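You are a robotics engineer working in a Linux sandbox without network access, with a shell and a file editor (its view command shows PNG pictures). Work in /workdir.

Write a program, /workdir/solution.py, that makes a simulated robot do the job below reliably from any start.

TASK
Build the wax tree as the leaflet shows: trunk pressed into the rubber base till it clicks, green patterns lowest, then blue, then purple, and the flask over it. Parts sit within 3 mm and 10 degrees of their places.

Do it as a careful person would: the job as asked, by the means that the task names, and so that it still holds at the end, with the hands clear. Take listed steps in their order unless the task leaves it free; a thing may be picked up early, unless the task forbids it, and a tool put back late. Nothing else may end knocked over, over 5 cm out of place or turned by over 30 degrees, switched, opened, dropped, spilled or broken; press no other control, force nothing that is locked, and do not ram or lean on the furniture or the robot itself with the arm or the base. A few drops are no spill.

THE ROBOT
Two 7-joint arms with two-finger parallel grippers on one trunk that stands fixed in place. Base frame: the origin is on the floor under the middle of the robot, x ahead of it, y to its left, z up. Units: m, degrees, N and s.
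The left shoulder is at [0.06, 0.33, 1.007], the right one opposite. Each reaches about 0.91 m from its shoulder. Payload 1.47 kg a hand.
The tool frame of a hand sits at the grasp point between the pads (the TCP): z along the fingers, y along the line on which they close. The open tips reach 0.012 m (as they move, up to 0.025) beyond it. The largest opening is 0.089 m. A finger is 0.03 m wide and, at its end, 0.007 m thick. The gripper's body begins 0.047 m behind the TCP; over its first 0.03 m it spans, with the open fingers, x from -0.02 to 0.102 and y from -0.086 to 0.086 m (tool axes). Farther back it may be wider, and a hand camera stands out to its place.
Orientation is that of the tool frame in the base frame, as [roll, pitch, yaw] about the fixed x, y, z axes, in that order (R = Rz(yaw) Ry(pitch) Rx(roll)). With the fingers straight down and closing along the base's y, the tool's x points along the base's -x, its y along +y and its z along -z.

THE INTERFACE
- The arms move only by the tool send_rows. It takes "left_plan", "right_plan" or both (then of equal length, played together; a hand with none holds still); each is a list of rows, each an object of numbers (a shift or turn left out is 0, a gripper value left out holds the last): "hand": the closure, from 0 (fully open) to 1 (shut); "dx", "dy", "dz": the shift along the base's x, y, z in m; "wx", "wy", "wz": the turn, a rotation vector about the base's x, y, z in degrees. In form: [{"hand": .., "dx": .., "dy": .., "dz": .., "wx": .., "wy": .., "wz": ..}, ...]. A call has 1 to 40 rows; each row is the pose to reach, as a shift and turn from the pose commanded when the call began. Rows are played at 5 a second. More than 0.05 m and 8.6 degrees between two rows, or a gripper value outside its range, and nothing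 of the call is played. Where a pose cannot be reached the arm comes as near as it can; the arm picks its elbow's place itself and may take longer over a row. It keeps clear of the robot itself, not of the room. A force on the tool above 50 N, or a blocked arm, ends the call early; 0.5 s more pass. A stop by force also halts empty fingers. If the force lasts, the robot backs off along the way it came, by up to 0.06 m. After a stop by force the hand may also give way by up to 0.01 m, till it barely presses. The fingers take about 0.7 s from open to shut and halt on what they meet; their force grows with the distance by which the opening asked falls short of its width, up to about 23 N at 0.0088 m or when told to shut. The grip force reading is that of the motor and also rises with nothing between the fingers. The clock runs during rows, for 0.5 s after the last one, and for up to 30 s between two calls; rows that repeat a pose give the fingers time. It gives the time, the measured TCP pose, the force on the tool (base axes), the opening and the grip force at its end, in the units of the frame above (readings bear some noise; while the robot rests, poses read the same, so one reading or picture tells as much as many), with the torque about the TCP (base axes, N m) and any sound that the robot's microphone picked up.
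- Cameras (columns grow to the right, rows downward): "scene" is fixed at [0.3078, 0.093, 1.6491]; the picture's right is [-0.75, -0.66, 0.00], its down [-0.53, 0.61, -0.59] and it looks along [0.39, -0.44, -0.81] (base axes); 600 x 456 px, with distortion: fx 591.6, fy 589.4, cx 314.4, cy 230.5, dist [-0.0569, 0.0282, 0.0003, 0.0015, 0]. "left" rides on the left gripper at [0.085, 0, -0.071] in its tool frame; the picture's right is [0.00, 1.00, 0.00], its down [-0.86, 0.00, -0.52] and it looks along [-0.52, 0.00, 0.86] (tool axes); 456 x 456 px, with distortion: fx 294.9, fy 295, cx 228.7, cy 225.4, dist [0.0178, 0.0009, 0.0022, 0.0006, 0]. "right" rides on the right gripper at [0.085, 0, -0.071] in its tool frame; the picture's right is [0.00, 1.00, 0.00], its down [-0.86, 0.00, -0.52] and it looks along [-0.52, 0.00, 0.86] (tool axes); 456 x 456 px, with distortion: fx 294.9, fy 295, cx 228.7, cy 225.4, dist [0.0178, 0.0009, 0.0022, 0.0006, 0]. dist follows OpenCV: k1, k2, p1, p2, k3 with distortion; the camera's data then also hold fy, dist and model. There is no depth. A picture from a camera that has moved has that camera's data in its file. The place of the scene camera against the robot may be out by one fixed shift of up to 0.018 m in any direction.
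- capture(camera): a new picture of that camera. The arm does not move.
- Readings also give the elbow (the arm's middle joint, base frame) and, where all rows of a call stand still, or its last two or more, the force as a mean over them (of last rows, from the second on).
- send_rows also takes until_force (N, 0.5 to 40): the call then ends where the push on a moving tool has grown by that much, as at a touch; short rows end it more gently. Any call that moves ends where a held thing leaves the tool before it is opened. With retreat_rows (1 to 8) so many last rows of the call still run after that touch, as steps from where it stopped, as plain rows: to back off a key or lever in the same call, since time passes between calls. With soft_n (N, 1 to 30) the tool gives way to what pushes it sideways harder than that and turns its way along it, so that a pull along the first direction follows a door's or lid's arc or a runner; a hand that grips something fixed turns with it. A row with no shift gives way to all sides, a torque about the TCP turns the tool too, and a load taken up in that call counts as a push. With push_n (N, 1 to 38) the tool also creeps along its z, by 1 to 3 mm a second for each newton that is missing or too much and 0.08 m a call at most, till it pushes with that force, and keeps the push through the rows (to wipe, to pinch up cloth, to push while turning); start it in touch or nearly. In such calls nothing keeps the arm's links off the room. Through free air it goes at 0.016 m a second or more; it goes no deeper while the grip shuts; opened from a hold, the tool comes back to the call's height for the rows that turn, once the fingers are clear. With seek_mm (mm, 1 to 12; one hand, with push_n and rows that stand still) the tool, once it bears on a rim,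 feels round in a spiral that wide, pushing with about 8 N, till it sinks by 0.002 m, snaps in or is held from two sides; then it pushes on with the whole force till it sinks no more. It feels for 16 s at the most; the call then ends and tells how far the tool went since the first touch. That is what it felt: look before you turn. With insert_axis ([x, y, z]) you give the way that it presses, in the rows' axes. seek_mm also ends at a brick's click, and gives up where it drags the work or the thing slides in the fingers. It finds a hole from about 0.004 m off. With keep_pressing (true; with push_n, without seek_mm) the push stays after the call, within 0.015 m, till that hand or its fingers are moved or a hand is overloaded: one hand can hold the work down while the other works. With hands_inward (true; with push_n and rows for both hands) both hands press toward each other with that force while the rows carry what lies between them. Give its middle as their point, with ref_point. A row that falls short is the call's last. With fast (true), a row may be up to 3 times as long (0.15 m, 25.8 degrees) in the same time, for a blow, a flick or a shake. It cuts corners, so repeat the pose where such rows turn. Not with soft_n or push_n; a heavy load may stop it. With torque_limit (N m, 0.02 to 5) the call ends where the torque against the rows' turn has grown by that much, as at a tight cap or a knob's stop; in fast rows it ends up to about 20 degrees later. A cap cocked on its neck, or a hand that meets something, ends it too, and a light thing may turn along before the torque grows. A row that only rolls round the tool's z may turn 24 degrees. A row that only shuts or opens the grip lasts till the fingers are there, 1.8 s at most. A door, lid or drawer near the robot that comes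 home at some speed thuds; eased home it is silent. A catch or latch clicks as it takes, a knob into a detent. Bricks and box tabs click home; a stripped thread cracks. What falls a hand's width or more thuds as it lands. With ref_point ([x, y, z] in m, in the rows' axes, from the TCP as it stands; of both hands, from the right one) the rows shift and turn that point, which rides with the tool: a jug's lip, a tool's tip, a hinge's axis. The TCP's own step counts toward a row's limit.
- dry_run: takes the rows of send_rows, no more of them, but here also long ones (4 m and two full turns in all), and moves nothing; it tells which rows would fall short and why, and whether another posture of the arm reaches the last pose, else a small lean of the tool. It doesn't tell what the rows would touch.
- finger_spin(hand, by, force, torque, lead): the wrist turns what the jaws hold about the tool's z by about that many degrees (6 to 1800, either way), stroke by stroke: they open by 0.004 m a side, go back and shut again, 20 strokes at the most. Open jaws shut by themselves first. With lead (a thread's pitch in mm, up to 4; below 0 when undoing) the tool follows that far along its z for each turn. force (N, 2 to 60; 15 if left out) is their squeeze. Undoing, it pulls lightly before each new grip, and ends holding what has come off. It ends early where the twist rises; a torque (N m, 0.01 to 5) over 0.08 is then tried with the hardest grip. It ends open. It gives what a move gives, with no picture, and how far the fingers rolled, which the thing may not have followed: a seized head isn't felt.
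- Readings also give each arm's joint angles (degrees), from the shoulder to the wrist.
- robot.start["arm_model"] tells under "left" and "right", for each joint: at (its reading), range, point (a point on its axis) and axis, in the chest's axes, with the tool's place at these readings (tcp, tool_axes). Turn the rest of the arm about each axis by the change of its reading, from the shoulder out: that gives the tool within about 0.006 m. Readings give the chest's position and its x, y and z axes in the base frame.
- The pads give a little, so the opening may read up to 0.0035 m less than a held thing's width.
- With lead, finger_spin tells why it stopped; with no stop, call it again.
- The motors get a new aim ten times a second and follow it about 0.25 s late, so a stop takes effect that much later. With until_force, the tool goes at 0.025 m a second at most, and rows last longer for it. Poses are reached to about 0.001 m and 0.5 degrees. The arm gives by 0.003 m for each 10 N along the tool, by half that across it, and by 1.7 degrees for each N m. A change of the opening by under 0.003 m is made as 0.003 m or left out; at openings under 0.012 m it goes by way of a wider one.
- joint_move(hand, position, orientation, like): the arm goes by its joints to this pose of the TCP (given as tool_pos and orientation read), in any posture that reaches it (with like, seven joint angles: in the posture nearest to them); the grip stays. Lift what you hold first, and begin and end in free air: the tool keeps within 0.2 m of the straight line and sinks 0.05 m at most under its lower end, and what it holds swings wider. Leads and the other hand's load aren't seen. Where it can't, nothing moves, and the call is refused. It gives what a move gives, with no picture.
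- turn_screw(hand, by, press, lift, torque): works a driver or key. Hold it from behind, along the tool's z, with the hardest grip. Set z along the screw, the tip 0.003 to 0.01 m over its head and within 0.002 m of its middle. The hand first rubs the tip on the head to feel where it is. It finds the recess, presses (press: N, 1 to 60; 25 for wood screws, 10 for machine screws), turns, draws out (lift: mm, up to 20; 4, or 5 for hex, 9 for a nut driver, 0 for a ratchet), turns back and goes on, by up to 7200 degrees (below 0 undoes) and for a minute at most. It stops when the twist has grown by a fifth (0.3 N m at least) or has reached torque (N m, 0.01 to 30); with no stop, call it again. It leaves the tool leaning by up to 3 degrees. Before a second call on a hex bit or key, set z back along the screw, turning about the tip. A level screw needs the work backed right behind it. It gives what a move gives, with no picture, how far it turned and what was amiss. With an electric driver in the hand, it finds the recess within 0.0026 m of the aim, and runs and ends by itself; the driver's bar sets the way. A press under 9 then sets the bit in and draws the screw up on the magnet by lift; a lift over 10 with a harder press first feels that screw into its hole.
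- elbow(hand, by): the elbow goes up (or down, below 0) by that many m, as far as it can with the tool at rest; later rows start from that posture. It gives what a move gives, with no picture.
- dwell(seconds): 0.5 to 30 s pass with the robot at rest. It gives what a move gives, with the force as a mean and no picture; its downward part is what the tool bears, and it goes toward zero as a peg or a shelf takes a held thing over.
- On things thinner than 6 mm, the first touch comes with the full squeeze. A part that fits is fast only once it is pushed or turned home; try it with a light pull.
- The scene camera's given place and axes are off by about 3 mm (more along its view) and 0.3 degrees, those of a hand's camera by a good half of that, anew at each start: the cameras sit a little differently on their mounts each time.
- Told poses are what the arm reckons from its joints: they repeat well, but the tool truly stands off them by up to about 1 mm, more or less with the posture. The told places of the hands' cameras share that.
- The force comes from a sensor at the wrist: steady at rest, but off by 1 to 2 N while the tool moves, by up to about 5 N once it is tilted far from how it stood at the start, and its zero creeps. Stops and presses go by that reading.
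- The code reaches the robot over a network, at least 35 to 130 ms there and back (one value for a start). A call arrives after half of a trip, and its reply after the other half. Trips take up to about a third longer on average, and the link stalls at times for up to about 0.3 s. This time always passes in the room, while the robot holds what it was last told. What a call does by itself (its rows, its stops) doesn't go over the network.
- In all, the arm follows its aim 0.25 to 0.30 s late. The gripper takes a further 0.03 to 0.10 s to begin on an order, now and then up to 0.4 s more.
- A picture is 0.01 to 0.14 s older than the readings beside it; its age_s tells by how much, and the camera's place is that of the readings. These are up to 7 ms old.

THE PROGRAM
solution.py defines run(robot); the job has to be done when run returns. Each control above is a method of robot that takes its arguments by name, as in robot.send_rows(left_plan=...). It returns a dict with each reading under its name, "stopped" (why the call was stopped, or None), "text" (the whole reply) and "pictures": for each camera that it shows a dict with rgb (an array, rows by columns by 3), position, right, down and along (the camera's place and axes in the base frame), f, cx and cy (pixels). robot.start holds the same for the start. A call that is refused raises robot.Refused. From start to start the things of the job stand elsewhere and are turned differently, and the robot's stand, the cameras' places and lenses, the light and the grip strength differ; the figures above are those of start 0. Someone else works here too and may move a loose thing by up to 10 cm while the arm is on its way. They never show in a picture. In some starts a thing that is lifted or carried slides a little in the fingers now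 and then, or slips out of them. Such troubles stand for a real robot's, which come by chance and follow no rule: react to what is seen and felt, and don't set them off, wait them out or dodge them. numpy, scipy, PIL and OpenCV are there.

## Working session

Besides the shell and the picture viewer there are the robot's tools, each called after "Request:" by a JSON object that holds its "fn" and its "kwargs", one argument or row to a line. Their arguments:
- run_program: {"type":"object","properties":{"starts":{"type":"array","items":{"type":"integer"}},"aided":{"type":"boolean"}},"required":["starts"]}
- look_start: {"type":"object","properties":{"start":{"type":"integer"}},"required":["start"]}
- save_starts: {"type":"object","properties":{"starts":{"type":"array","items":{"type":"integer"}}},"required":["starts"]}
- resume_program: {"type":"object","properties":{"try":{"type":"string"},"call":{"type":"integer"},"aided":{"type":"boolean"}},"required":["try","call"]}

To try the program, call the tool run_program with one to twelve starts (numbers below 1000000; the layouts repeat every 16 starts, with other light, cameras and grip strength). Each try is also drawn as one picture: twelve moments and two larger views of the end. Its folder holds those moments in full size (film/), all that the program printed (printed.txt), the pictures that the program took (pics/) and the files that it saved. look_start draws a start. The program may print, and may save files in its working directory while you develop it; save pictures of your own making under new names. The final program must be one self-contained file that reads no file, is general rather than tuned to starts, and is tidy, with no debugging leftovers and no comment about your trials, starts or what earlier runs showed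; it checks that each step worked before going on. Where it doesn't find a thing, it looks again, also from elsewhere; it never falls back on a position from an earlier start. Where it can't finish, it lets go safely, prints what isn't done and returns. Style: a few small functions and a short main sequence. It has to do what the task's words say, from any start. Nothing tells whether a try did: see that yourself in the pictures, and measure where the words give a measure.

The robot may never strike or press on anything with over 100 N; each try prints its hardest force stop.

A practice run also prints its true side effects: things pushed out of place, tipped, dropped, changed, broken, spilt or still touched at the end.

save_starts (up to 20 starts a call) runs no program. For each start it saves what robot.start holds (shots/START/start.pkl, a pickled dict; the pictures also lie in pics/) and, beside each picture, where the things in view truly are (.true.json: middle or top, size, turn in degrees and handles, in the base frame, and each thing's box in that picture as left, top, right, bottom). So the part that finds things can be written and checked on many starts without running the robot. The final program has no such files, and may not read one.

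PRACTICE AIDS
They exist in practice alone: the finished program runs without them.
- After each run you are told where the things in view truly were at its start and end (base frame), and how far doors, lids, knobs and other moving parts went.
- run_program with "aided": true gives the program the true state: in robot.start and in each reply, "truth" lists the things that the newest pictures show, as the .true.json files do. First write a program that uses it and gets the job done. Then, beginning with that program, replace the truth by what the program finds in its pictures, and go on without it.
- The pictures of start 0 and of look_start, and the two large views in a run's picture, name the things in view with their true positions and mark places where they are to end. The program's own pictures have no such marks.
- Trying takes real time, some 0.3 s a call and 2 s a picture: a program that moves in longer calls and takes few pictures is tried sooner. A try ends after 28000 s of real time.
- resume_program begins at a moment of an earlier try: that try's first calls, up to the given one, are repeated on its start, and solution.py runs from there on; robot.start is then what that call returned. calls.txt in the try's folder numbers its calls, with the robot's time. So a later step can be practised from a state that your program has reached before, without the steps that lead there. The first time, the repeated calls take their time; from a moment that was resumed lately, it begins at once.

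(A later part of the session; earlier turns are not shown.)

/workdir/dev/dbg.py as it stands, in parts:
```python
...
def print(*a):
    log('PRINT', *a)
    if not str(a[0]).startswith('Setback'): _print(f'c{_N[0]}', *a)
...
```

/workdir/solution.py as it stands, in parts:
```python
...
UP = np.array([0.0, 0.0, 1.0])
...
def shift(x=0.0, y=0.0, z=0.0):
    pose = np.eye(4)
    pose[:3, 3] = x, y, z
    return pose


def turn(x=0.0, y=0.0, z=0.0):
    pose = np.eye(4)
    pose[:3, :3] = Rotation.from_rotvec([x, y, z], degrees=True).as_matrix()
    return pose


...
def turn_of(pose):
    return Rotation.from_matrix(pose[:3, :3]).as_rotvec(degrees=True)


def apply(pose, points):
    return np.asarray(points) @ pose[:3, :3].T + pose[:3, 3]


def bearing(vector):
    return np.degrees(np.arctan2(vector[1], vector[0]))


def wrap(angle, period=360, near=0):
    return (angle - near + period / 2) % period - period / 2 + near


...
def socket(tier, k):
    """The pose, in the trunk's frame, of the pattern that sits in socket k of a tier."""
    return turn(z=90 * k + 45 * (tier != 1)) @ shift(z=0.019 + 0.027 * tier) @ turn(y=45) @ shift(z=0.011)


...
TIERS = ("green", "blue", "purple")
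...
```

View /workdir/v/m.png

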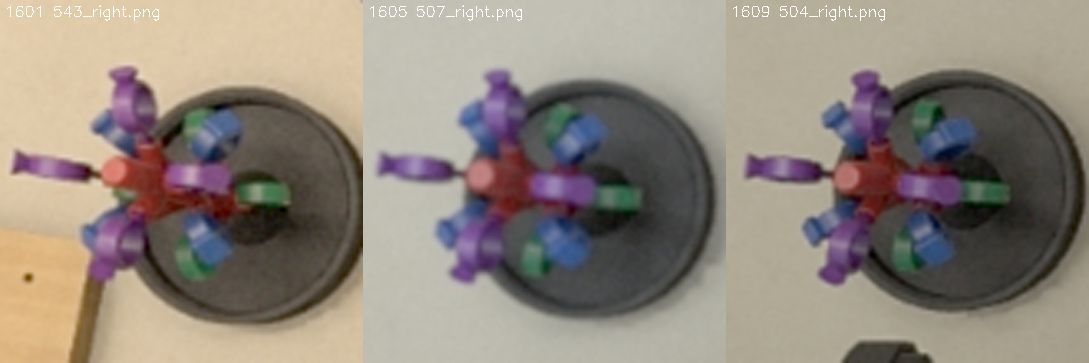

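Request:
{"fn": "run_program", "kwargs": {
  "starts": [1612,1613,1614,1615,73412,250817,481933,620554,777008,835119,904366,958727]
}}

```text
start 1612: the program ran to its end; ended at 904 s after 474 calls; force stops 0; side effects: none; picture: runs/031_start1612/film.png
truly, at the start (base frame, m): rubber sprue base middle [0.667, -0.41, 0.752], turned -93.0 degrees; wax band pattern middle [0.556, -0.138, 0.763], turned -79.0 degrees; wax band pattern middle [0.564, -0.179, 0.763], turned -79.0 degrees; wax band pattern middle [0.572, -0.221, 0.763], turned -79.0 degrees; wax band pattern middle [0.58, -0.262, 0.763], turned -79.0 degrees; wax signet pattern middle [0.601, -0.13, 0.764], turned -79.0 degrees; wax signet pattern middle [0.609, -0.171, 0.764], turned -79.0 degrees; wax signet pattern middle [0.617, -0.212, 0.764], turned -79.0 degrees; wax signet pattern middle [0.625, -0.253, 0.764], turned -79.0 degrees; wax bezel pattern middle [0.646, -0.121, 0.766], turned -79.0 degrees; wax bezel pattern middle [0.654, -0.162, 0.766], turned -79.0 degrees; wax bezel pattern middle [0.662, -0.203, 0.766], turned -79.0 degrees; wax bezel pattern middle [0.67, -0.245, 0.766], turned -79.0 degrees; casting flask middle [0.839, -0.642, 0.805], turned -62.0 degrees; wax sprue trunk middle [0.665, -0.57, 0.801], turned -128.0 degrees; pattern block middle [0.613, -0.191, 0.748], turned -79.0 degrees
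truly, at the end (base frame, m): rubber sprue base middle [0.673, -0.411, 0.752], turned 127.0 degrees; wax band pattern middle [0.652, -0.409, 0.791], turned 179.0 degrees; wax band pattern middle [0.67, -0.433, 0.791], turned -101.0 degrees; wax band pattern middle [0.694, -0.415, 0.791], turned -20.0 degrees; wax band pattern middle [0.676, -0.39, 0.791], turned 91.0 degrees; wax signet pattern middle [0.66, -0.394, 0.819], turned 137.0 degrees; wax signet pattern middle [0.686, -0.43, 0.819], turned -60.0 degrees; wax signet pattern middle [0.655, -0.425, 0.819], turned -138.0 degrees; wax signet pattern middle [0.691, -0.398, 0.819], turned 48.0 degrees; wax bezel pattern middle [0.696, -0.416, 0.846], turned -20.0 degrees; wax bezel pattern middle [0.676, -0.388, 0.846], turned 92.0 degrees; wax bezel pattern middle [0.65, -0.408, 0.846], turned -178.0 degrees; wax bezel pattern middle [0.67, -0.434, 0.847], turned -97.0 degrees; casting flask middle [0.674, -0.411, 0.813], turned -89.0 degrees; wax sprue trunk middle [0.673, -0.411, 0.806], turned 126.0 degrees; trunk holder middle [0.665, -0.57, 0.75], turned -128.0 degrees
The wax tree is built.

start 1613: the program ran to its end; ended at 945 s after 472 calls; force stops 0; side effects: none; picture: runs/031_start1613/film.png
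truly, at the start (base frame, m): rubber sprue base middle [0.744, -0.357, 0.752], turned -85.0 degrees; wax band pattern middle [0.62, -0.103, 0.763], turned -84.0 degrees; wax band pattern middle [0.625, -0.144, 0.763], turned -84.0 degrees; wax band pattern middle [0.63, -0.186, 0.763], turned -84.0 degrees; wax band pattern middle [0.634, -0.228, 0.763], turned -84.0 degrees; wax signet pattern middle [0.666, -0.097, 0.764], turned -84.0 degrees; wax signet pattern middle [0.671, -0.139, 0.764], turned -84.0 degrees; wax signet pattern middle [0.675, -0.181, 0.764], turned -84.0 degrees; wax signet pattern middle [0.68, -0.223, 0.764], turned -84.0 degrees; wax bezel pattern middle [0.712, -0.092, 0.766], turned -84.0 degrees; wax bezel pattern middle [0.716, -0.134, 0.766], turned -84.0 degrees; wax bezel pattern middle [0.721, -0.176, 0.766], turned -84.0 degrees; wax bezel pattern middle [0.726, -0.218, 0.766], turned -84.0 degrees; casting flask middle [0.844, -0.521, 0.805], turned -81.0 degrees; wax sprue trunk middle [0.581, -0.479, 0.801], turned -129.0 degrees; trunk holder middle [0.581, -0.479, 0.75], turned -129.0 degrees
truly, at the end (base frame, m): rubber sprue base middle [0.714, -0.36, 0.752], turned 130.0 degrees; wax band pattern middle [0.712, -0.381, 0.791], turned -104.0 degrees; wax band pattern middle [0.693, -0.358, 0.791], turned -173.0 degrees; wax band pattern middle [0.716, -0.338, 0.791], turned 74.0 degrees; wax band pattern middle [0.736, -0.361, 0.791], turned -16.0 degrees; wax signet pattern middle [0.731, -0.345, 0.819], turned 52.0 degrees; wax signet pattern middle [0.697, -0.374, 0.819], turned -151.0 degrees; wax signet pattern middle [0.729, -0.376, 0.819], turned -38.0 degrees; wax signet pattern middle [0.7, -0.342,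 0.819], turned 119.0 degrees; wax bezel pattern middle [0.712, -0.383, 0.847], turned -91.0 degrees; wax bezel pattern middle [0.737, -0.362, 0.846], turned -16.0 degrees; wax bezel pattern middle [0.716, -0.336, 0.846], turned 97.0 degrees; wax bezel pattern middle [0.691, -0.358, 0.846], turned -174.0 degrees; casting flask middle [0.714, -0.359, 0.813], turned -113.0 degrees; wax sprue trunk middle [0.714, -0.36, 0.806], turned 130.0 degrees; trunk holder middle [0.581, -0.479, 0.75], turned -129.0 degrees
The wax tree is built.

start 1614: the program ran to its end; ended at 902 s after 457 calls; force stops 0; side effects: none; picture: runs/031_start1614/film.png
truly, at the start (base frame, m): rubber sprue base middle [0.668, -0.403, 0.752], turned -119.0 degrees; wax band pattern middle [0.68, -0.088, 0.763], turned -125.0 degrees; wax band pattern middle [0.656, -0.122, 0.763], turned -125.0 degrees; wax band pattern middle [0.632, -0.156, 0.763], turned -125.0 degrees; wax band pattern middle [0.608, -0.191, 0.763], turned -125.0 degrees; wax signet pattern middle [0.718, -0.114, 0.764], turned -125.0 degrees; wax signet pattern middle [0.694, -0.149, 0.764], turned -125.0 degrees; wax signet pattern middle [0.67, -0.183, 0.764], turned -125.0 degrees; wax signet pattern middle [0.645, -0.217, 0.764], turned -125.0 degrees; wax bezel pattern middle [0.755, -0.141, 0.766], turned -125.0 degrees; wax bezel pattern middle [0.731, -0.175, 0.766], turned -125.0 degrees; wax bezel pattern middle [0.707, -0.209, 0.766], turned -125.0 degrees; wax bezel pattern middle [0.683, -0.244, 0.766], turned -125.0 degrees; casting flask middle [0.802, -0.664, 0.805], turned -101.0 degrees; wax sprue trunk middle [0.602, -0.539, 0.801], turned -89.0 degrees; trunk holder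 middle [0.602, -0.539, 0.75], turned -89.0 degrees
truly, at the end (base frame, m): rubber sprue base middle [0.671, -0.405, 0.752], turned -142.0 degrees; wax band pattern middle [0.693, -0.407, 0.791], turned 5.0 degrees; wax band pattern middle [0.65, -0.403, 0.791], turned -175.0 degrees; wax band pattern middle [0.669, -0.427, 0.791], turned -101.0 degrees; wax band pattern middle [0.673, -0.384, 0.791], turned 95.0 degrees; wax signet pattern middle [0.654, -0.419, 0.819], turned -130.0 degrees; wax signet pattern middle [0.657, -0.388, 0.819], turned 137.0 degrees; wax signet pattern middle [0.688, -0.391, 0.819], turned 50.0 degrees; wax signet pattern middle [0.685, -0.423, 0.819], turned -63.0 degrees; wax bezel pattern middle [0.694, -0.408, 0.846], turned -175.0 degrees; wax bezel pattern middle [0.648, -0.403, 0.846], turned -175.0 degrees; wax bezel pattern middle [0.668, -0.428, 0.847], turned -97.0 degrees; wax bezel pattern middle [0.673, -0.382, 0.846], turned 95.0 degrees; casting flask middle [0.672, -0.405, 0.813], turned -125.0 degrees; wax sprue trunk middle [0.671, -0.405, 0.806], turned -142.0 degrees; trunk holder middle [0.602, -0.539, 0.75], turned -89.0 degrees
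The wax tree is built.

start 1615: the program ran to its end; ended at 1283 s after 665 calls; force stops 0; side effects: none; picture: runs/031_start1615/film.png
truly, at the start (base frame, m): rubber sprue base middle [0.703, -0.372, 0.752], turned -87.0 degrees; wax band pattern middle [0.646, -0.061, 0.763], turned -94.0 degrees; wax band pattern middle [0.643, -0.103, 0.763], turned -94.0 degrees; wax band pattern middle [0.64, -0.145, 0.763], turned -94.0 degrees; wax band pattern middle [0.637, -0.186, 0.763], turned -94.0 degrees; wax signet pattern middle [0.691, -0.064, 0.764], turned -94.0 degrees; wax signet pattern middle [0.689, -0.106, 0.764], turned -94.0 degrees; wax signet pattern middle [0.686, -0.148, 0.764], turned -94.0 degrees; wax signet pattern middle [0.683, -0.189, 0.764], turned -94.0 degrees; wax bezel pattern middle [0.737, -0.067, 0.766], turned -94.0 degrees; wax bezel pattern middle [0.734, -0.109, 0.766], turned -94.0 degrees; wax bezel pattern middle [0.732, -0.151, 0.766], turned -94.0 degrees; wax bezel pattern middle [0.729, -0.193, 0.766], turned -94.0 degrees; casting flask middle [0.77, -0.635, 0.805], turned -76.0 degrees; wax sprue trunk middle [0.598, -0.596, 0.801], turned -64.0 degrees; trunk holder middle [0.598, -0.596, 0.75], turned -64.0 degrees
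truly, at the end (base frame, m): rubber sprue base middle [0.71, -0.367, 0.752], turned 129.0 degrees; wax band pattern middle [0.708, -0.388, 0.791], turned -107.0 degrees; wax band pattern middle [0.689, -0.365, 0.791], turned 176.0 degrees; wax band pattern middle [0.713, -0.345, 0.791], turned 90.0 degrees; wax band pattern middle [0.732, -0.368, 0.791], turned 6.0 degrees; wax signet pattern middle [0.725, -0.383, 0.819], turned -39.0 degrees; wax signet pattern middle [0.693, -0.381, 0.819], turned 51.0 degrees; wax signet pattern middle [0.696, -0.35, 0.819], turned 141.0 degrees; wax signet pattern middle [0.727, -0.352, 0.819], turned 51.0 degrees; wax bezel pattern middle [0.687, -0.365, 0.846], turned 6.0 degrees; wax bezel pattern middle [0.708, -0.39, 0.847], turned -95.0 degrees; wax bezel pattern middle [0.712, -0.343, 0.846], turned 96.0 degrees; wax bezel pattern middle [0.733, -0.368, 0.846], turned 6.0 degrees; casting flask middle [0.71, -0.366, 0.813], turned -99.0 degrees; wax sprue trunk middle [0.71, -0.367, 0.806], turned 129.0 degrees; trunk holder middle [0.598, -0.596, 0.75], turned -64.0 degrees
Setback: a part slipped out of the fingers
The wax tree is built.

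start 73412: the program ran to its end; ended at 915 s after 474 calls; force stops 0; side effects: none; picture: runs/031_start73412/film.png
truly, at the start (base frame, m): rubber sprue base middle [0.688, -0.374, 0.752], turned -56.0 degrees; wax band pattern middle [0.6, -0.073, 0.763], turned -102.0 degrees; wax band pattern middle [0.592, -0.114, 0.763], turned -102.0 degrees; wax band pattern middle [0.583, -0.155, 0.763], turned -102.0 degrees; wax band pattern middle [0.575, -0.196, 0.763], turned -102.0 degrees; wax signet pattern middle [0.645, -0.082, 0.764], turned -102.0 degrees; wax signet pattern middle [0.637, -0.123, 0.764], turned -102.0 degrees; wax signet pattern middle [0.628, -0.164, 0.764], turned -102.0 degrees; wax signet pattern middle [0.62, -0.205, 0.764], turned -102.0 degrees; wax bezel pattern middle [0.69, -0.091, 0.766], turned -102.0 degrees; wax bezel pattern middle [0.682, -0.132, 0.766], turned -102.0 degrees; wax bezel pattern middle [0.673, -0.174, 0.766], turned -102.0 degrees; wax bezel pattern middle [0.665, -0.215, 0.766], turned -102.0 degrees; casting flask middle [0.68, -0.671, 0.805], turned -67.0 degrees; wax sprue trunk middle [0.599, -0.55, 0.801], turned -93.0 degrees; trunk holder middle [0.599, -0.55, 0.75], turned -93.0 degrees
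truly, at the end (base frame, m): rubber sprue base middle [0.693, -0.376, 0.752], turned 130.0 degrees; wax band pattern middle [0.671, -0.375, 0.791], turned 175.0 degrees; wax band pattern middle [0.714, -0.378, 0.791], turned -15.0 degrees; wax band pattern middle [0.691, -0.398, 0.791], turned -106.0 degrees; wax band pattern middle [0.694, -0.355, 0.791], turned 97.0 degrees; wax signet pattern middle [0.679, -0.359, 0.819], turned 119.0 degrees; wax signet pattern middle [0.708, -0.393, 0.819], turned -38.0 degrees; wax signet pattern middle [0.675, -0.39, 0.819], turned -151.0 degrees; wax signet pattern middle [0.71, -0.362, 0.819], turned 52.0 degrees; wax bezel pattern middle [0.67, -0.375, 0.846], turned -174.0 degrees; wax bezel pattern middle [0.691, -0.4, 0.847], turned -98.0 degrees; wax bezel pattern middle [0.716, -0.378, 0.846], turned 7.0 degrees; wax bezel pattern middle [0.694, -0.353, 0.846], turned 97.0 degrees; casting flask middle [0.693, -0.376, 0.813], turned -83.0 degrees; wax sprue trunk middle [0.693, -0.376, 0.806], turned 130.0 degrees; trunk holder middle [0.599, -0.549, 0.75], turned -93.0 degrees
The wax tree is built.

start 250817: the program ran to its end; ended at 893 s after 472 calls; force stops 0; side effects: none; picture: runs/031_start250817/film.png
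truly, at the start (base frame, m): rubber sprue base middle [0.705, -0.38, 0.752], turned -90.0 degrees; wax band pattern middle [0.606, -0.136, 0.763], turned -99.0 degrees; wax band pattern middle [0.599, -0.177, 0.763], turned -99.0 degrees; wax band pattern middle [0.592, -0.218, 0.763], turned -99.0 degrees; wax band pattern middle [0.585, -0.26, 0.763], turned -99.0 degrees; wax signet pattern middle [0.651, -0.143, 0.764], turned -99.0 degrees; wax signet pattern middle [0.644, -0.184, 0.764], turned -99.0 degrees; wax signet pattern middle [0.637, -0.226, 0.764], turned -99.0 degrees; wax signet pattern middle [0.631, -0.267, 0.764], turned -99.0 degrees; wax bezel pattern middle [0.696, -0.151, 0.766], turned -99.0 degrees; wax bezel pattern middle [0.69, -0.192, 0.766], turned -99.0 degrees; wax bezel pattern middle [0.683, -0.233, 0.766], turned -99.0 degrees; wax bezel pattern middle [0.676, -0.275, 0.766], turned -99.0 degrees; casting flask middle [0.803, -0.509, 0.805], turned -85.0 degrees; wax sprue trunk middle [0.607, -0.592, 0.801], turned -84.0 degrees; trunk holder middle [0.607, -0.592, 0.75], turned -84.0 degrees
truly, at the end (base frame, m): rubber sprue base middle [0.707, -0.385, 0.752], turned 130.0 degrees; wax band pattern middle [0.706, -0.406, 0.791], turned -83.0 degrees; wax band pattern middle [0.708, -0.363, 0.791], turned 97.0 degrees; wax band pattern middle [0.686, -0.384, 0.791], turned -173.0 degrees; wax band pattern middle [0.729, -0.386, 0.791], turned 7.0 degrees; wax signet pattern middle [0.692, -0.368, 0.819], turned 142.0 degrees; wax signet pattern middle [0.69, -0.399, 0.819], turned -129.0 degrees; wax signet pattern middle [0.724, -0.37, 0.819], turned 52.0 degrees; wax signet pattern middle [0.722, -0.401, 0.819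], turned -38.0 degrees; wax bezel pattern middle [0.684, -0.382, 0.846], turned 164.0 degrees; wax bezel pattern middle [0.705, -0.408, 0.847], turned -99.0 degrees; wax bezel pattern middle [0.71, -0.361, 0.846], turned 74.0 degrees; wax bezel pattern middle [0.73, -0.386, 0.846], turned 7.0 degrees; casting flask middle [0.707, -0.384, 0.813], turned -116.0 degrees; wax sprue trunk middle [0.707, -0.385, 0.806], turned 130.0 degrees; pattern block middle [0.64, -0.206, 0.748], turned -99.0 degrees
The wax tree is built.

start 481933: the program ran to its end; ended at 951 s after 484 calls; force stops 0; side effects: none; picture: runs/031_start481933/film.png
truly, at the start (base frame, m): rubber sprue base middle [0.744, -0.357, 0.752], turned -85.0 degrees; wax band pattern middle [0.62, -0.103, 0.763], turned -84.0 degrees; wax band pattern middle [0.625, -0.144, 0.763], turned -84.0 degrees; wax band pattern middle [0.63, -0.186, 0.763], turned -84.0 degrees; wax band pattern middle [0.634, -0.228, 0.763], turned -84.0 degrees; wax signet pattern middle [0.666, -0.097, 0.764], turned -84.0 degrees; wax signet pattern middle [0.671, -0.139, 0.764], turned -84.0 degrees; wax signet pattern middle [0.675, -0.181, 0.764], turned -84.0 degrees; wax signet pattern middle [0.68, -0.223, 0.764], turned -84.0 degrees; wax bezel pattern middle [0.712, -0.092, 0.766], turned -84.0 degrees; wax bezel pattern middle [0.716, -0.134, 0.766], turned -84.0 degrees; wax bezel pattern middle [0.721, -0.176, 0.766], turned -84.0 degrees; wax bezel pattern middle [0.726, -0.218, 0.766], turned -84.0 degrees; casting flask middle [0.844, -0.521, 0.805], turned -81.0 degrees; wax sprue trunk middle [0.581, -0.479, 0.801], turned -129.0 degrees; trunk holder middle [0.581, -0.479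, 0.75], turned -129.0 degrees
truly, at the end (base frame, m): rubber sprue base middle [0.715, -0.357, 0.752], turned 133.0 degrees; wax band pattern middle [0.715, -0.378, 0.791], turned -80.0 degrees; wax band pattern middle [0.694, -0.356, 0.791], turned -177.0 degrees; wax band pattern middle [0.715, -0.335, 0.791], turned 99.0 degrees; wax band pattern middle [0.737, -0.357, 0.791], turned -11.0 degrees; wax signet pattern middle [0.73, -0.373, 0.819], turned -58.0 degrees; wax signet pattern middle [0.699, -0.372, 0.819], turned -125.0 degrees; wax signet pattern middle [0.731, -0.341, 0.819], turned 55.0 degrees; wax signet pattern middle [0.7, -0.34, 0.819], turned 122.0 degrees; wax bezel pattern middle [0.739, -0.357, 0.846], turned 10.0 degrees; wax bezel pattern middle [0.715, -0.38, 0.847], turned -88.0 degrees; wax bezel pattern middle [0.716, -0.333, 0.846], turned 100.0 degrees; wax bezel pattern middle [0.692, -0.356, 0.846], turned -173.0 degrees; casting flask middle [0.716, -0.356, 0.813], turned -111.0 degrees; wax sprue trunk middle [0.715, -0.357, 0.806], turned 43.0 degrees; trunk holder middle [0.581, -0.479, 0.75], turned -129.0 degrees
The wax tree is built.

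start 620554: the program ran to its end; ended at 903 s after 468 calls; force stops 0; side effects: none; picture: runs/031_start620554/film.png
truly, at the start (base frame, m): rubber sprue base middle [0.682, -0.415, 0.752], turned -83.0 degrees; wax band pattern middle [0.649, -0.112, 0.763], turned -106.0 degrees; wax band pattern middle [0.638, -0.152, 0.763], turned -106.0 degrees; wax band pattern middle [0.627, -0.193, 0.763], turned -106.0 degrees; wax band pattern middle [0.615, -0.233, 0.763], turned -106.0 degrees; wax signet pattern middle [0.694, -0.124, 0.764], turned -106.0 degrees; wax signet pattern middle [0.682, -0.165, 0.764], turned -106.0 degrees; wax signet pattern middle [0.671, -0.205, 0.764], turned -106.0 degrees; wax signet pattern middle [0.66, -0.246, 0.764], turned -106.0 degrees; wax bezel pattern middle [0.738, -0.137, 0.766], turned -106.0 degrees; wax bezel pattern middle [0.727, -0.177, 0.766], turned -106.0 degrees; wax bezel pattern middle [0.715, -0.218, 0.766], turned -106.0 degrees; wax bezel pattern middle [0.704, -0.258, 0.766], turned -106.0 degrees; casting flask middle [0.778, -0.649, 0.805], turned -58.0 degrees; wax sprue trunk middle [0.594, -0.593, 0.801], turned -65.0 degrees; trunk holder middle [0.594, -0.593, 0.75], turned -65.0 degrees
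truly, at the end (base frame, m): rubber sprue base middle [0.687, -0.415, 0.752], turned 128.0 degrees; wax band pattern middle [0.665, -0.412, 0.791], turned 161.0 degrees; wax band pattern middle [0.684, -0.436, 0.791], turned -99.0 degrees; wax band pattern middle [0.708, -0.417, 0.791], turned -19.0 degrees; wax band pattern middle [0.689, -0.393, 0.791], turned 94.0 degrees; wax signet pattern middle [0.701, -0.432, 0.819], turned -41.0 degrees; wax signet pattern middle [0.673, -0.397, 0.819], turned 139.0 degrees; wax signet pattern middle [0.669, -0.428, 0.819], turned -153.0 degrees; wax signet pattern middle [0.704, -0.401, 0.819], turned 49.0 degrees; wax bezel pattern middle [0.71, -0.417, 0.846], turned 4.0 degrees; wax bezel pattern middle [0.689, -0.392, 0.846], turned 94.0 degrees; wax bezel pattern middle [0.684, -0.438, 0.847], turned -94.0 degrees; wax bezel pattern middle [0.664, -0.411, 0.846], turned 161.0 degrees; casting flask middle [0.687, -0.414, 0.813], turned -79.0 degrees; wax sprue trunk middle [0.687, -0.415, 0.806], turned 128.0 degrees; trunk holder middle [0.594, -0.593, 0.75], turned -65.0 degrees
The wax tree is built.

start 777008: the program ran to its end; ended at 967 s after 475 calls; force stops 0; side effects: none; picture: runs/031_start777008/film.png
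truly, at the start (base frame, m): rubber sprue base middle [0.668, -0.398, 0.752], turned -84.0 degrees; wax band pattern middle [0.593, -0.167, 0.763], turned -57.0 degrees; wax band pattern middle [0.616, -0.202, 0.763], turned -57.0 degrees; wax band pattern middle [0.639, -0.238, 0.763], turned -57.0 degrees; wax band pattern middle [0.661, -0.273, 0.763], turned -57.0 degrees; wax signet pattern middle [0.632, -0.142, 0.764], turned -57.0 degrees; wax signet pattern middle [0.655, -0.177, 0.764], turned -57.0 degrees; wax signet pattern middle [0.677, -0.213, 0.764], turned -57.0 degrees; wax signet pattern middle [0.7, -0.248, 0.764], turned -57.0 degrees; wax bezel pattern middle [0.671, -0.117, 0.766], turned -57.0 degrees; wax bezel pattern middle [0.694, -0.153, 0.766], turned -57.0 degrees; wax bezel pattern middle [0.716, -0.188, 0.766], turned -57.0 degrees; wax bezel pattern middle [0.739, -0.223, 0.766], turned -57.0 degrees; casting flask middle [0.838, -0.587, 0.805], turned -115.0 degrees; wax sprue trunk middle [0.643, -0.614, 0.801], turned -89.0 degrees; scrap tray middle [0.695, 0.1, 0.754], turned -90.0 degrees
truly, at the end (base frame, m): rubber sprue base middle [0.669, -0.397, 0.752], turned 130.0 degrees; wax band pattern middle [0.667, -0.419, 0.791], turned -99.0 degrees; wax band pattern middle [0.647, -0.396, 0.791], turned -174.0 degrees; wax band pattern middle [0.69, -0.399, 0.791], turned 5.0 degrees; wax band pattern middle [0.671, -0.376, 0.791], turned 73.0 degrees; wax signet pattern middle [0.683, -0.414, 0.819], turned -39.0 degrees; wax signet pattern middle [0.654, -0.381, 0.819], turned 141.0 degrees; wax signet pattern middle [0.652, -0.412, 0.819], turned -129.0 degrees; wax signet pattern middle [0.686, -0.384, 0.819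], turned 29.0 degrees; wax bezel pattern middle [0.671, -0.374, 0.847], turned 95.0 degrees; wax bezel pattern middle [0.692, -0.399, 0.847], turned 3.0 degrees; wax bezel pattern middle [0.667, -0.421, 0.847], turned -94.0 degrees; wax bezel pattern middle [0.646, -0.395, 0.847], turned 165.0 degrees; casting flask middle [0.669, -0.397, 0.813], turned -142.0 degrees; wax sprue trunk middle [0.669, -0.397, 0.806], turned 130.0 degrees; pattern block middle [0.665, -0.195, 0.748], turned -57.0 degrees
The wax tree is built.

start 835119: the program ran to its end; ended at 956 s after 491 calls; force stops 0; side effects: none; picture: runs/031_start835119/film.png
truly, at the start (base frame, m): rubber sprue base middle [0.703, -0.372, 0.752], turned -87.0 degrees; wax band pattern middle [0.646, -0.061, 0.763], turned -94.0 degrees; wax band pattern middle [0.643, -0.103, 0.763], turned -94.0 degrees; wax band pattern middle [0.64, -0.145, 0.763], turned -94.0 degrees; wax band pattern middle [0.637, -0.186, 0.763], turned -94.0 degrees; wax signet pattern middle [0.691, -0.064, 0.764], turned -94.0 degrees; wax signet pattern middle [0.689, -0.106, 0.764], turned -94.0 degrees; wax signet pattern middle [0.686, -0.148, 0.764], turned -94.0 degrees; wax signet pattern middle [0.683, -0.189, 0.764], turned -94.0 degrees; wax bezel pattern middle [0.737, -0.067, 0.766], turned -94.0 degrees; wax bezel pattern middle [0.734, -0.109, 0.766], turned -94.0 degrees; wax bezel pattern middle [0.732, -0.151, 0.766], turned -94.0 degrees; wax bezel pattern middle [0.729, -0.193, 0.766], turned -94.0 degrees; casting flask middle [0.77, -0.635, 0.805], turned -76.0 degrees; wax sprue trunk middle [0.598, -0.596, 0.801], turned -64.0 degrees; scrap tray middle [0.695, 0.1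, 0.754], turned -90.0 degrees
truly, at the end (base frame, m): rubber sprue base middle [0.708, -0.377, 0.752], turned 131.0 degrees; wax band pattern middle [0.707, -0.398, 0.791], turned -106.0 degrees; wax band pattern middle [0.687, -0.376, 0.791], turned -173.0 degrees; wax band pattern middle [0.71, -0.355, 0.791], turned 74.0 degrees; wax band pattern middle [0.73, -0.378, 0.791], turned 1.0 degrees; wax signet pattern middle [0.694, -0.36, 0.819], turned 140.0 degrees; wax signet pattern middle [0.691, -0.391, 0.819], turned -151.0 degrees; wax signet pattern middle [0.726, -0.362, 0.819], turned 29.0 degrees; wax signet pattern middle [0.723, -0.393, 0.819], turned -38.0 degrees; wax bezel pattern middle [0.685, -0.375, 0.846], turned 7.0 degrees; wax bezel pattern middle [0.707, -0.4, 0.847], turned -96.0 degrees; wax bezel pattern middle [0.71, -0.353, 0.846], turned 93.0 degrees; wax bezel pattern middle [0.732, -0.378, 0.847], turned -1.0 degrees; casting flask middle [0.709, -0.376, 0.813], turned -98.0 degrees; wax sprue trunk middle [0.708, -0.377, 0.806], turned 130.0 degrees; trunk holder middle [0.598, -0.596, 0.75], turned -64.0 degrees
The wax tree is built.

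start 904366: the program ran to its end; ended at 906 s after 475 calls; force stops 0; side effects: none; picture: runs/031_start904366/film.png
truly, at the start (base frame, m): rubber sprue base middle [0.668, -0.403, 0.752], turned -119.0 degrees; wax band pattern middle [0.68, -0.088, 0.763], turned -125.0 degrees; wax band pattern middle [0.656, -0.122, 0.763], turned -125.0 degrees; wax band pattern middle [0.632, -0.156, 0.763], turned -125.0 degrees; wax band pattern middle [0.608, -0.191, 0.763], turned -125.0 degrees; wax signet pattern middle [0.718, -0.114, 0.764], turned -125.0 degrees; wax signet pattern middle [0.694, -0.149, 0.764], turned -125.0 degrees; wax signet pattern middle [0.67, -0.183, 0.764], turned -125.0 degrees; wax signet pattern middle [0.645, -0.217, 0.764], turned -125.0 degrees; wax bezel pattern middle [0.755, -0.141, 0.766], turned -125.0 degrees; wax bezel pattern middle [0.731, -0.175, 0.766], turned -125.0 degrees; wax bezel pattern middle [0.707, -0.209, 0.766], turned -125.0 degrees; wax bezel pattern middle [0.683, -0.244, 0.766], turned -125.0 degrees; casting flask middle [0.802, -0.664, 0.805], turned -101.0 degrees; wax sprue trunk middle [0.602, -0.539, 0.801], turned -89.0 degrees
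truly, at the end (base frame, m): rubber sprue base middle [0.675, -0.405, 0.752], turned -145.0 degrees; wax band pattern middle [0.696, -0.408, 0.791], turned 3.0 degrees; wax band pattern middle [0.672, -0.427, 0.791], turned -87.0 degrees; wax band pattern middle [0.677, -0.384, 0.791], turned 93.0 degrees; wax band pattern middle [0.653, -0.402, 0.791], turned 167.0 degrees; wax signet pattern middle [0.657, -0.419, 0.819], turned -133.0 degrees; wax signet pattern middle [0.661, -0.388, 0.819], turned 135.0 degrees; wax signet pattern middle [0.692, -0.392, 0.819], turned 48.0 degrees; wax signet pattern middle [0.688, -0.423, 0.819], turned -42.0 degrees; wax bezel pattern middle [0.652, -0.402, 0.846], turned 0.0 degrees; wax bezel pattern middle [0.671, -0.428, 0.847], turned -99.0 degrees; wax bezel pattern middle [0.678, -0.382, 0.846], turned 92.0 degrees; wax bezel pattern middle [0.698, -0.408, 0.847], turned 3.0 degrees; casting flask middle [0.675, -0.405, 0.813], turned -127.0 degrees; wax sprue trunk middle [0.675, -0.405, 0.806], turned -144.0 degrees; trunk holder middle [0.602, -0.539, 0.75], turned -89.0 degrees
The wax tree is built.

start 958727: the program ran to its end; ended at 963 s after 479 calls; force stops 0; side effects: none; picture: runs/031_start958727/film.png
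truly, at the start (base frame, m): rubber sprue base middle [0.678, -0.404, 0.752], turned -61.0 degrees; wax band pattern middle [0.626, -0.05, 0.763], turned -111.0 degrees; wax band pattern middle [0.61, -0.089, 0.763], turned -111.0 degrees; wax band pattern middle [0.595, -0.128, 0.763], turned -111.0 degrees; wax band pattern middle [0.579, -0.167, 0.763], turned -111.0 degrees; wax signet pattern middle [0.668, -0.067, 0.764], turned -111.0 degrees; wax signet pattern middle [0.653, -0.106, 0.764], turned -111.0 degrees; wax signet pattern middle [0.638, -0.145, 0.764], turned -111.0 degrees; wax signet pattern middle [0.622, -0.184, 0.764], turned -111.0 degrees; wax bezel pattern middle [0.711, -0.083, 0.766], turned -111.0 degrees; wax bezel pattern middle [0.696, -0.123, 0.766], turned -111.0 degrees; wax bezel pattern middle [0.68, -0.162, 0.766], turned -111.0 degrees; wax bezel pattern middle [0.665, -0.201, 0.766], turned -111.0 degrees; casting flask middle [0.784, -0.6, 0.805], turned -66.0 degrees; wax sprue trunk middle [0.588, -0.575, 0.801], turned -102.0 degrees; trunk holder middle [0.588, -0.575, 0.75], turned -102.0 degrees
truly, at the end (base frame, m): rubber sprue base middle [0.684, -0.405, 0.752], turned -52.0 degrees; wax band pattern middle [0.705, -0.407, 0.791], turned 4.0 degrees; wax band pattern middle [0.686, -0.384, 0.791], turned 71.0 degrees; wax band pattern middle [0.662, -0.403, 0.791], turned -176.0 degrees; wax band pattern middle [0.681, -0.427, 0.791], turned -108.0 degrees; wax signet pattern middle [0.701, -0.392, 0.819], turned 26.0 degrees; wax signet pattern middle [0.697, -0.423, 0.819], turned -41.0 degrees; wax signet pattern middle [0.666, -0.419, 0.819], turned -131.0 degrees; wax signet pattern middle [0.67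, -0.388, 0.819], turned 139.0 degrees; wax bezel pattern middle [0.66, -0.403, 0.846], turned -176.0 degrees; wax bezel pattern middle [0.681, -0.428, 0.847], turned -94.0 degrees; wax bezel pattern middle [0.707, -0.408, 0.846], turned 4.0 degrees; wax bezel pattern middle [0.686, -0.382, 0.846], turned 94.0 degrees; casting flask middle [0.684, -0.405, 0.813], turned -94.0 degrees; wax sprue trunk middle [0.684, -0.405, 0.806], turned -52.0 degrees; trunk holder middle [0.588, -0.575, 0.75], turned -102.0 degrees
The wax tree is built.
```

```bash
cd /workdir/dev; cmp ../solution.py ../runs/031_start1615/solution.py && cmp ../solution.py ../runs/030_start1600/solution.py && echo same-file; grep -n -E "open\(|pickle|truth|import " ../solution.py; cat ../runs/03[01]_start*/printed.txt | sort | uniq -c
python - <<'E'
from dv import *
T=shift(.71,-.367,.752)@turn(z=129)
D={'green':[(.708,-.388,.791,-107),(.689,-.365,.791,176),(.713,-.345,.791,90),(.732,-.368,.791,6)],
'blue':[(.725,-.383,.819,-39),(.693,-.381,.819,51),(.696,-.35,.819,141),(.727,-.352,.819,51)],
'purple':[(.687,-.365,.846,6),(.708,-.39,.847,-95),(.712,-.343,.846,96),(.733,-.368,.846,6)]}
for tier,c in enumerate(TIERS):
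    o=[]
    for *p,yaw in D[c]:
        e,k=min((norm(apply(T@socket(tier,k),UP*HALF[c])-p),k) for k in range(4))
        d=wrap(yaw-bearing((T@socket(tier,k))[:,0]),180); spin=np.degrees(np.arctan(np.tan(np.radians(d))*np.cos(np.radians(50.5))))
        o.append('%.1fmm/%.1fdeg'%(e*1e3,norm(turn_of(turn(y=5.5)@turn(z=spin)))))
    print(c,*o)
E
```

```text
same-file
7:from collections import namedtuple
8:from contextlib import suppress
9:from functools import partial
10:from itertools import product
12:import cv2
13:import numpy as np
14:from numpy.linalg import inv, norm
15:from scipy.spatial.transform import Rotation
      1 Setback: a part slipped out of the fingers
     24 The wax tree is built.
green 1.3mm/8.9deg 1.3mm/5.6deg 2.5mm/6.7deg 2.6mm/9.5deg
blue 1.9mm/9.5deg 1.2mm/9.5deg 1.2mm/9.5deg 2.0mm/9.5deg
purple 1.6mm/9.5deg 1.4mm/5.5deg 2.5mm/9.5deg 2.0mm/9.5deg
```

View /workdir/runs/031_start1615/film.png

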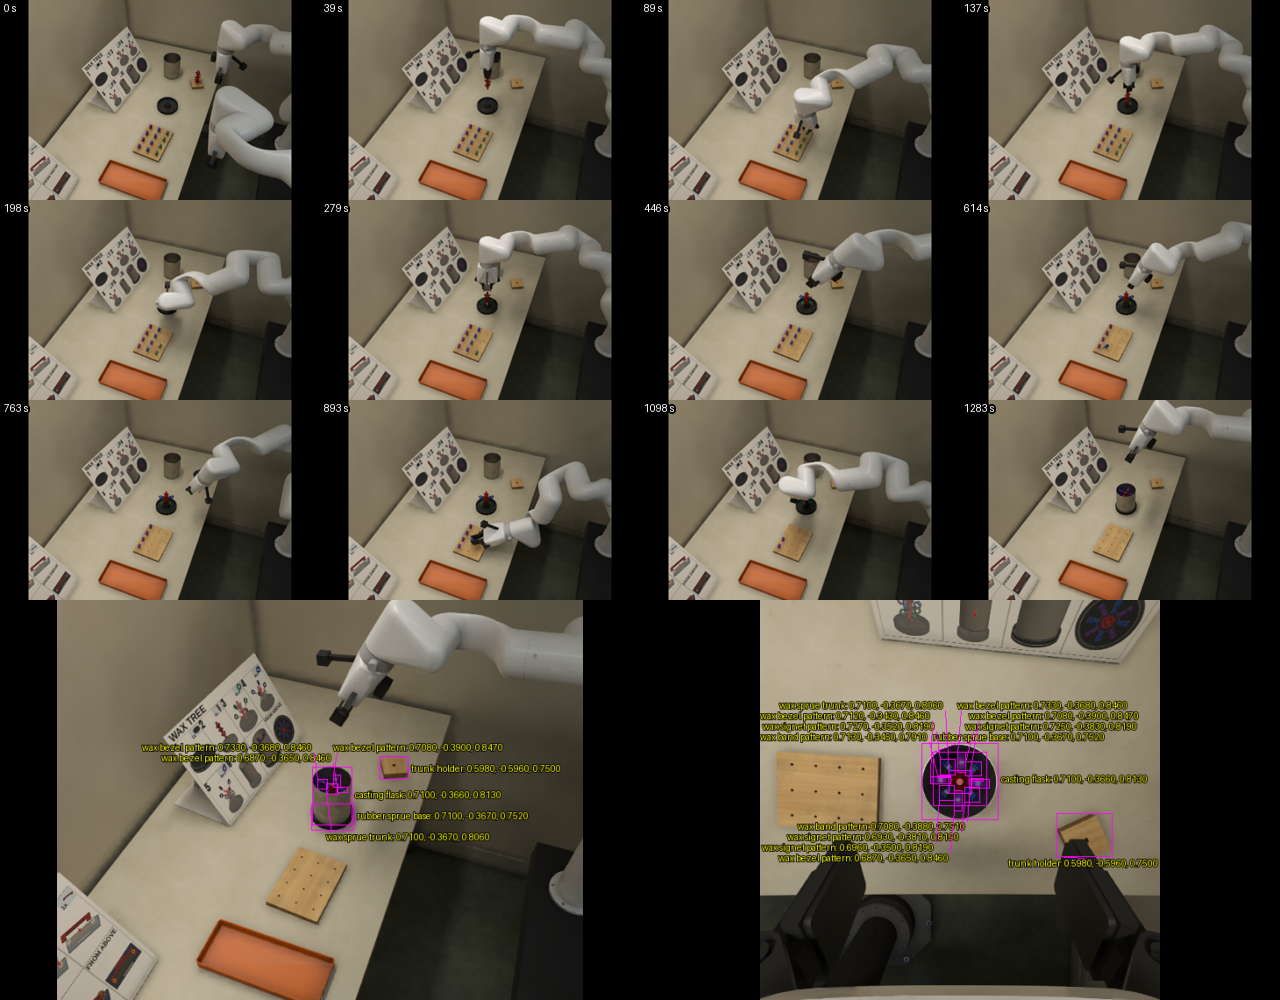

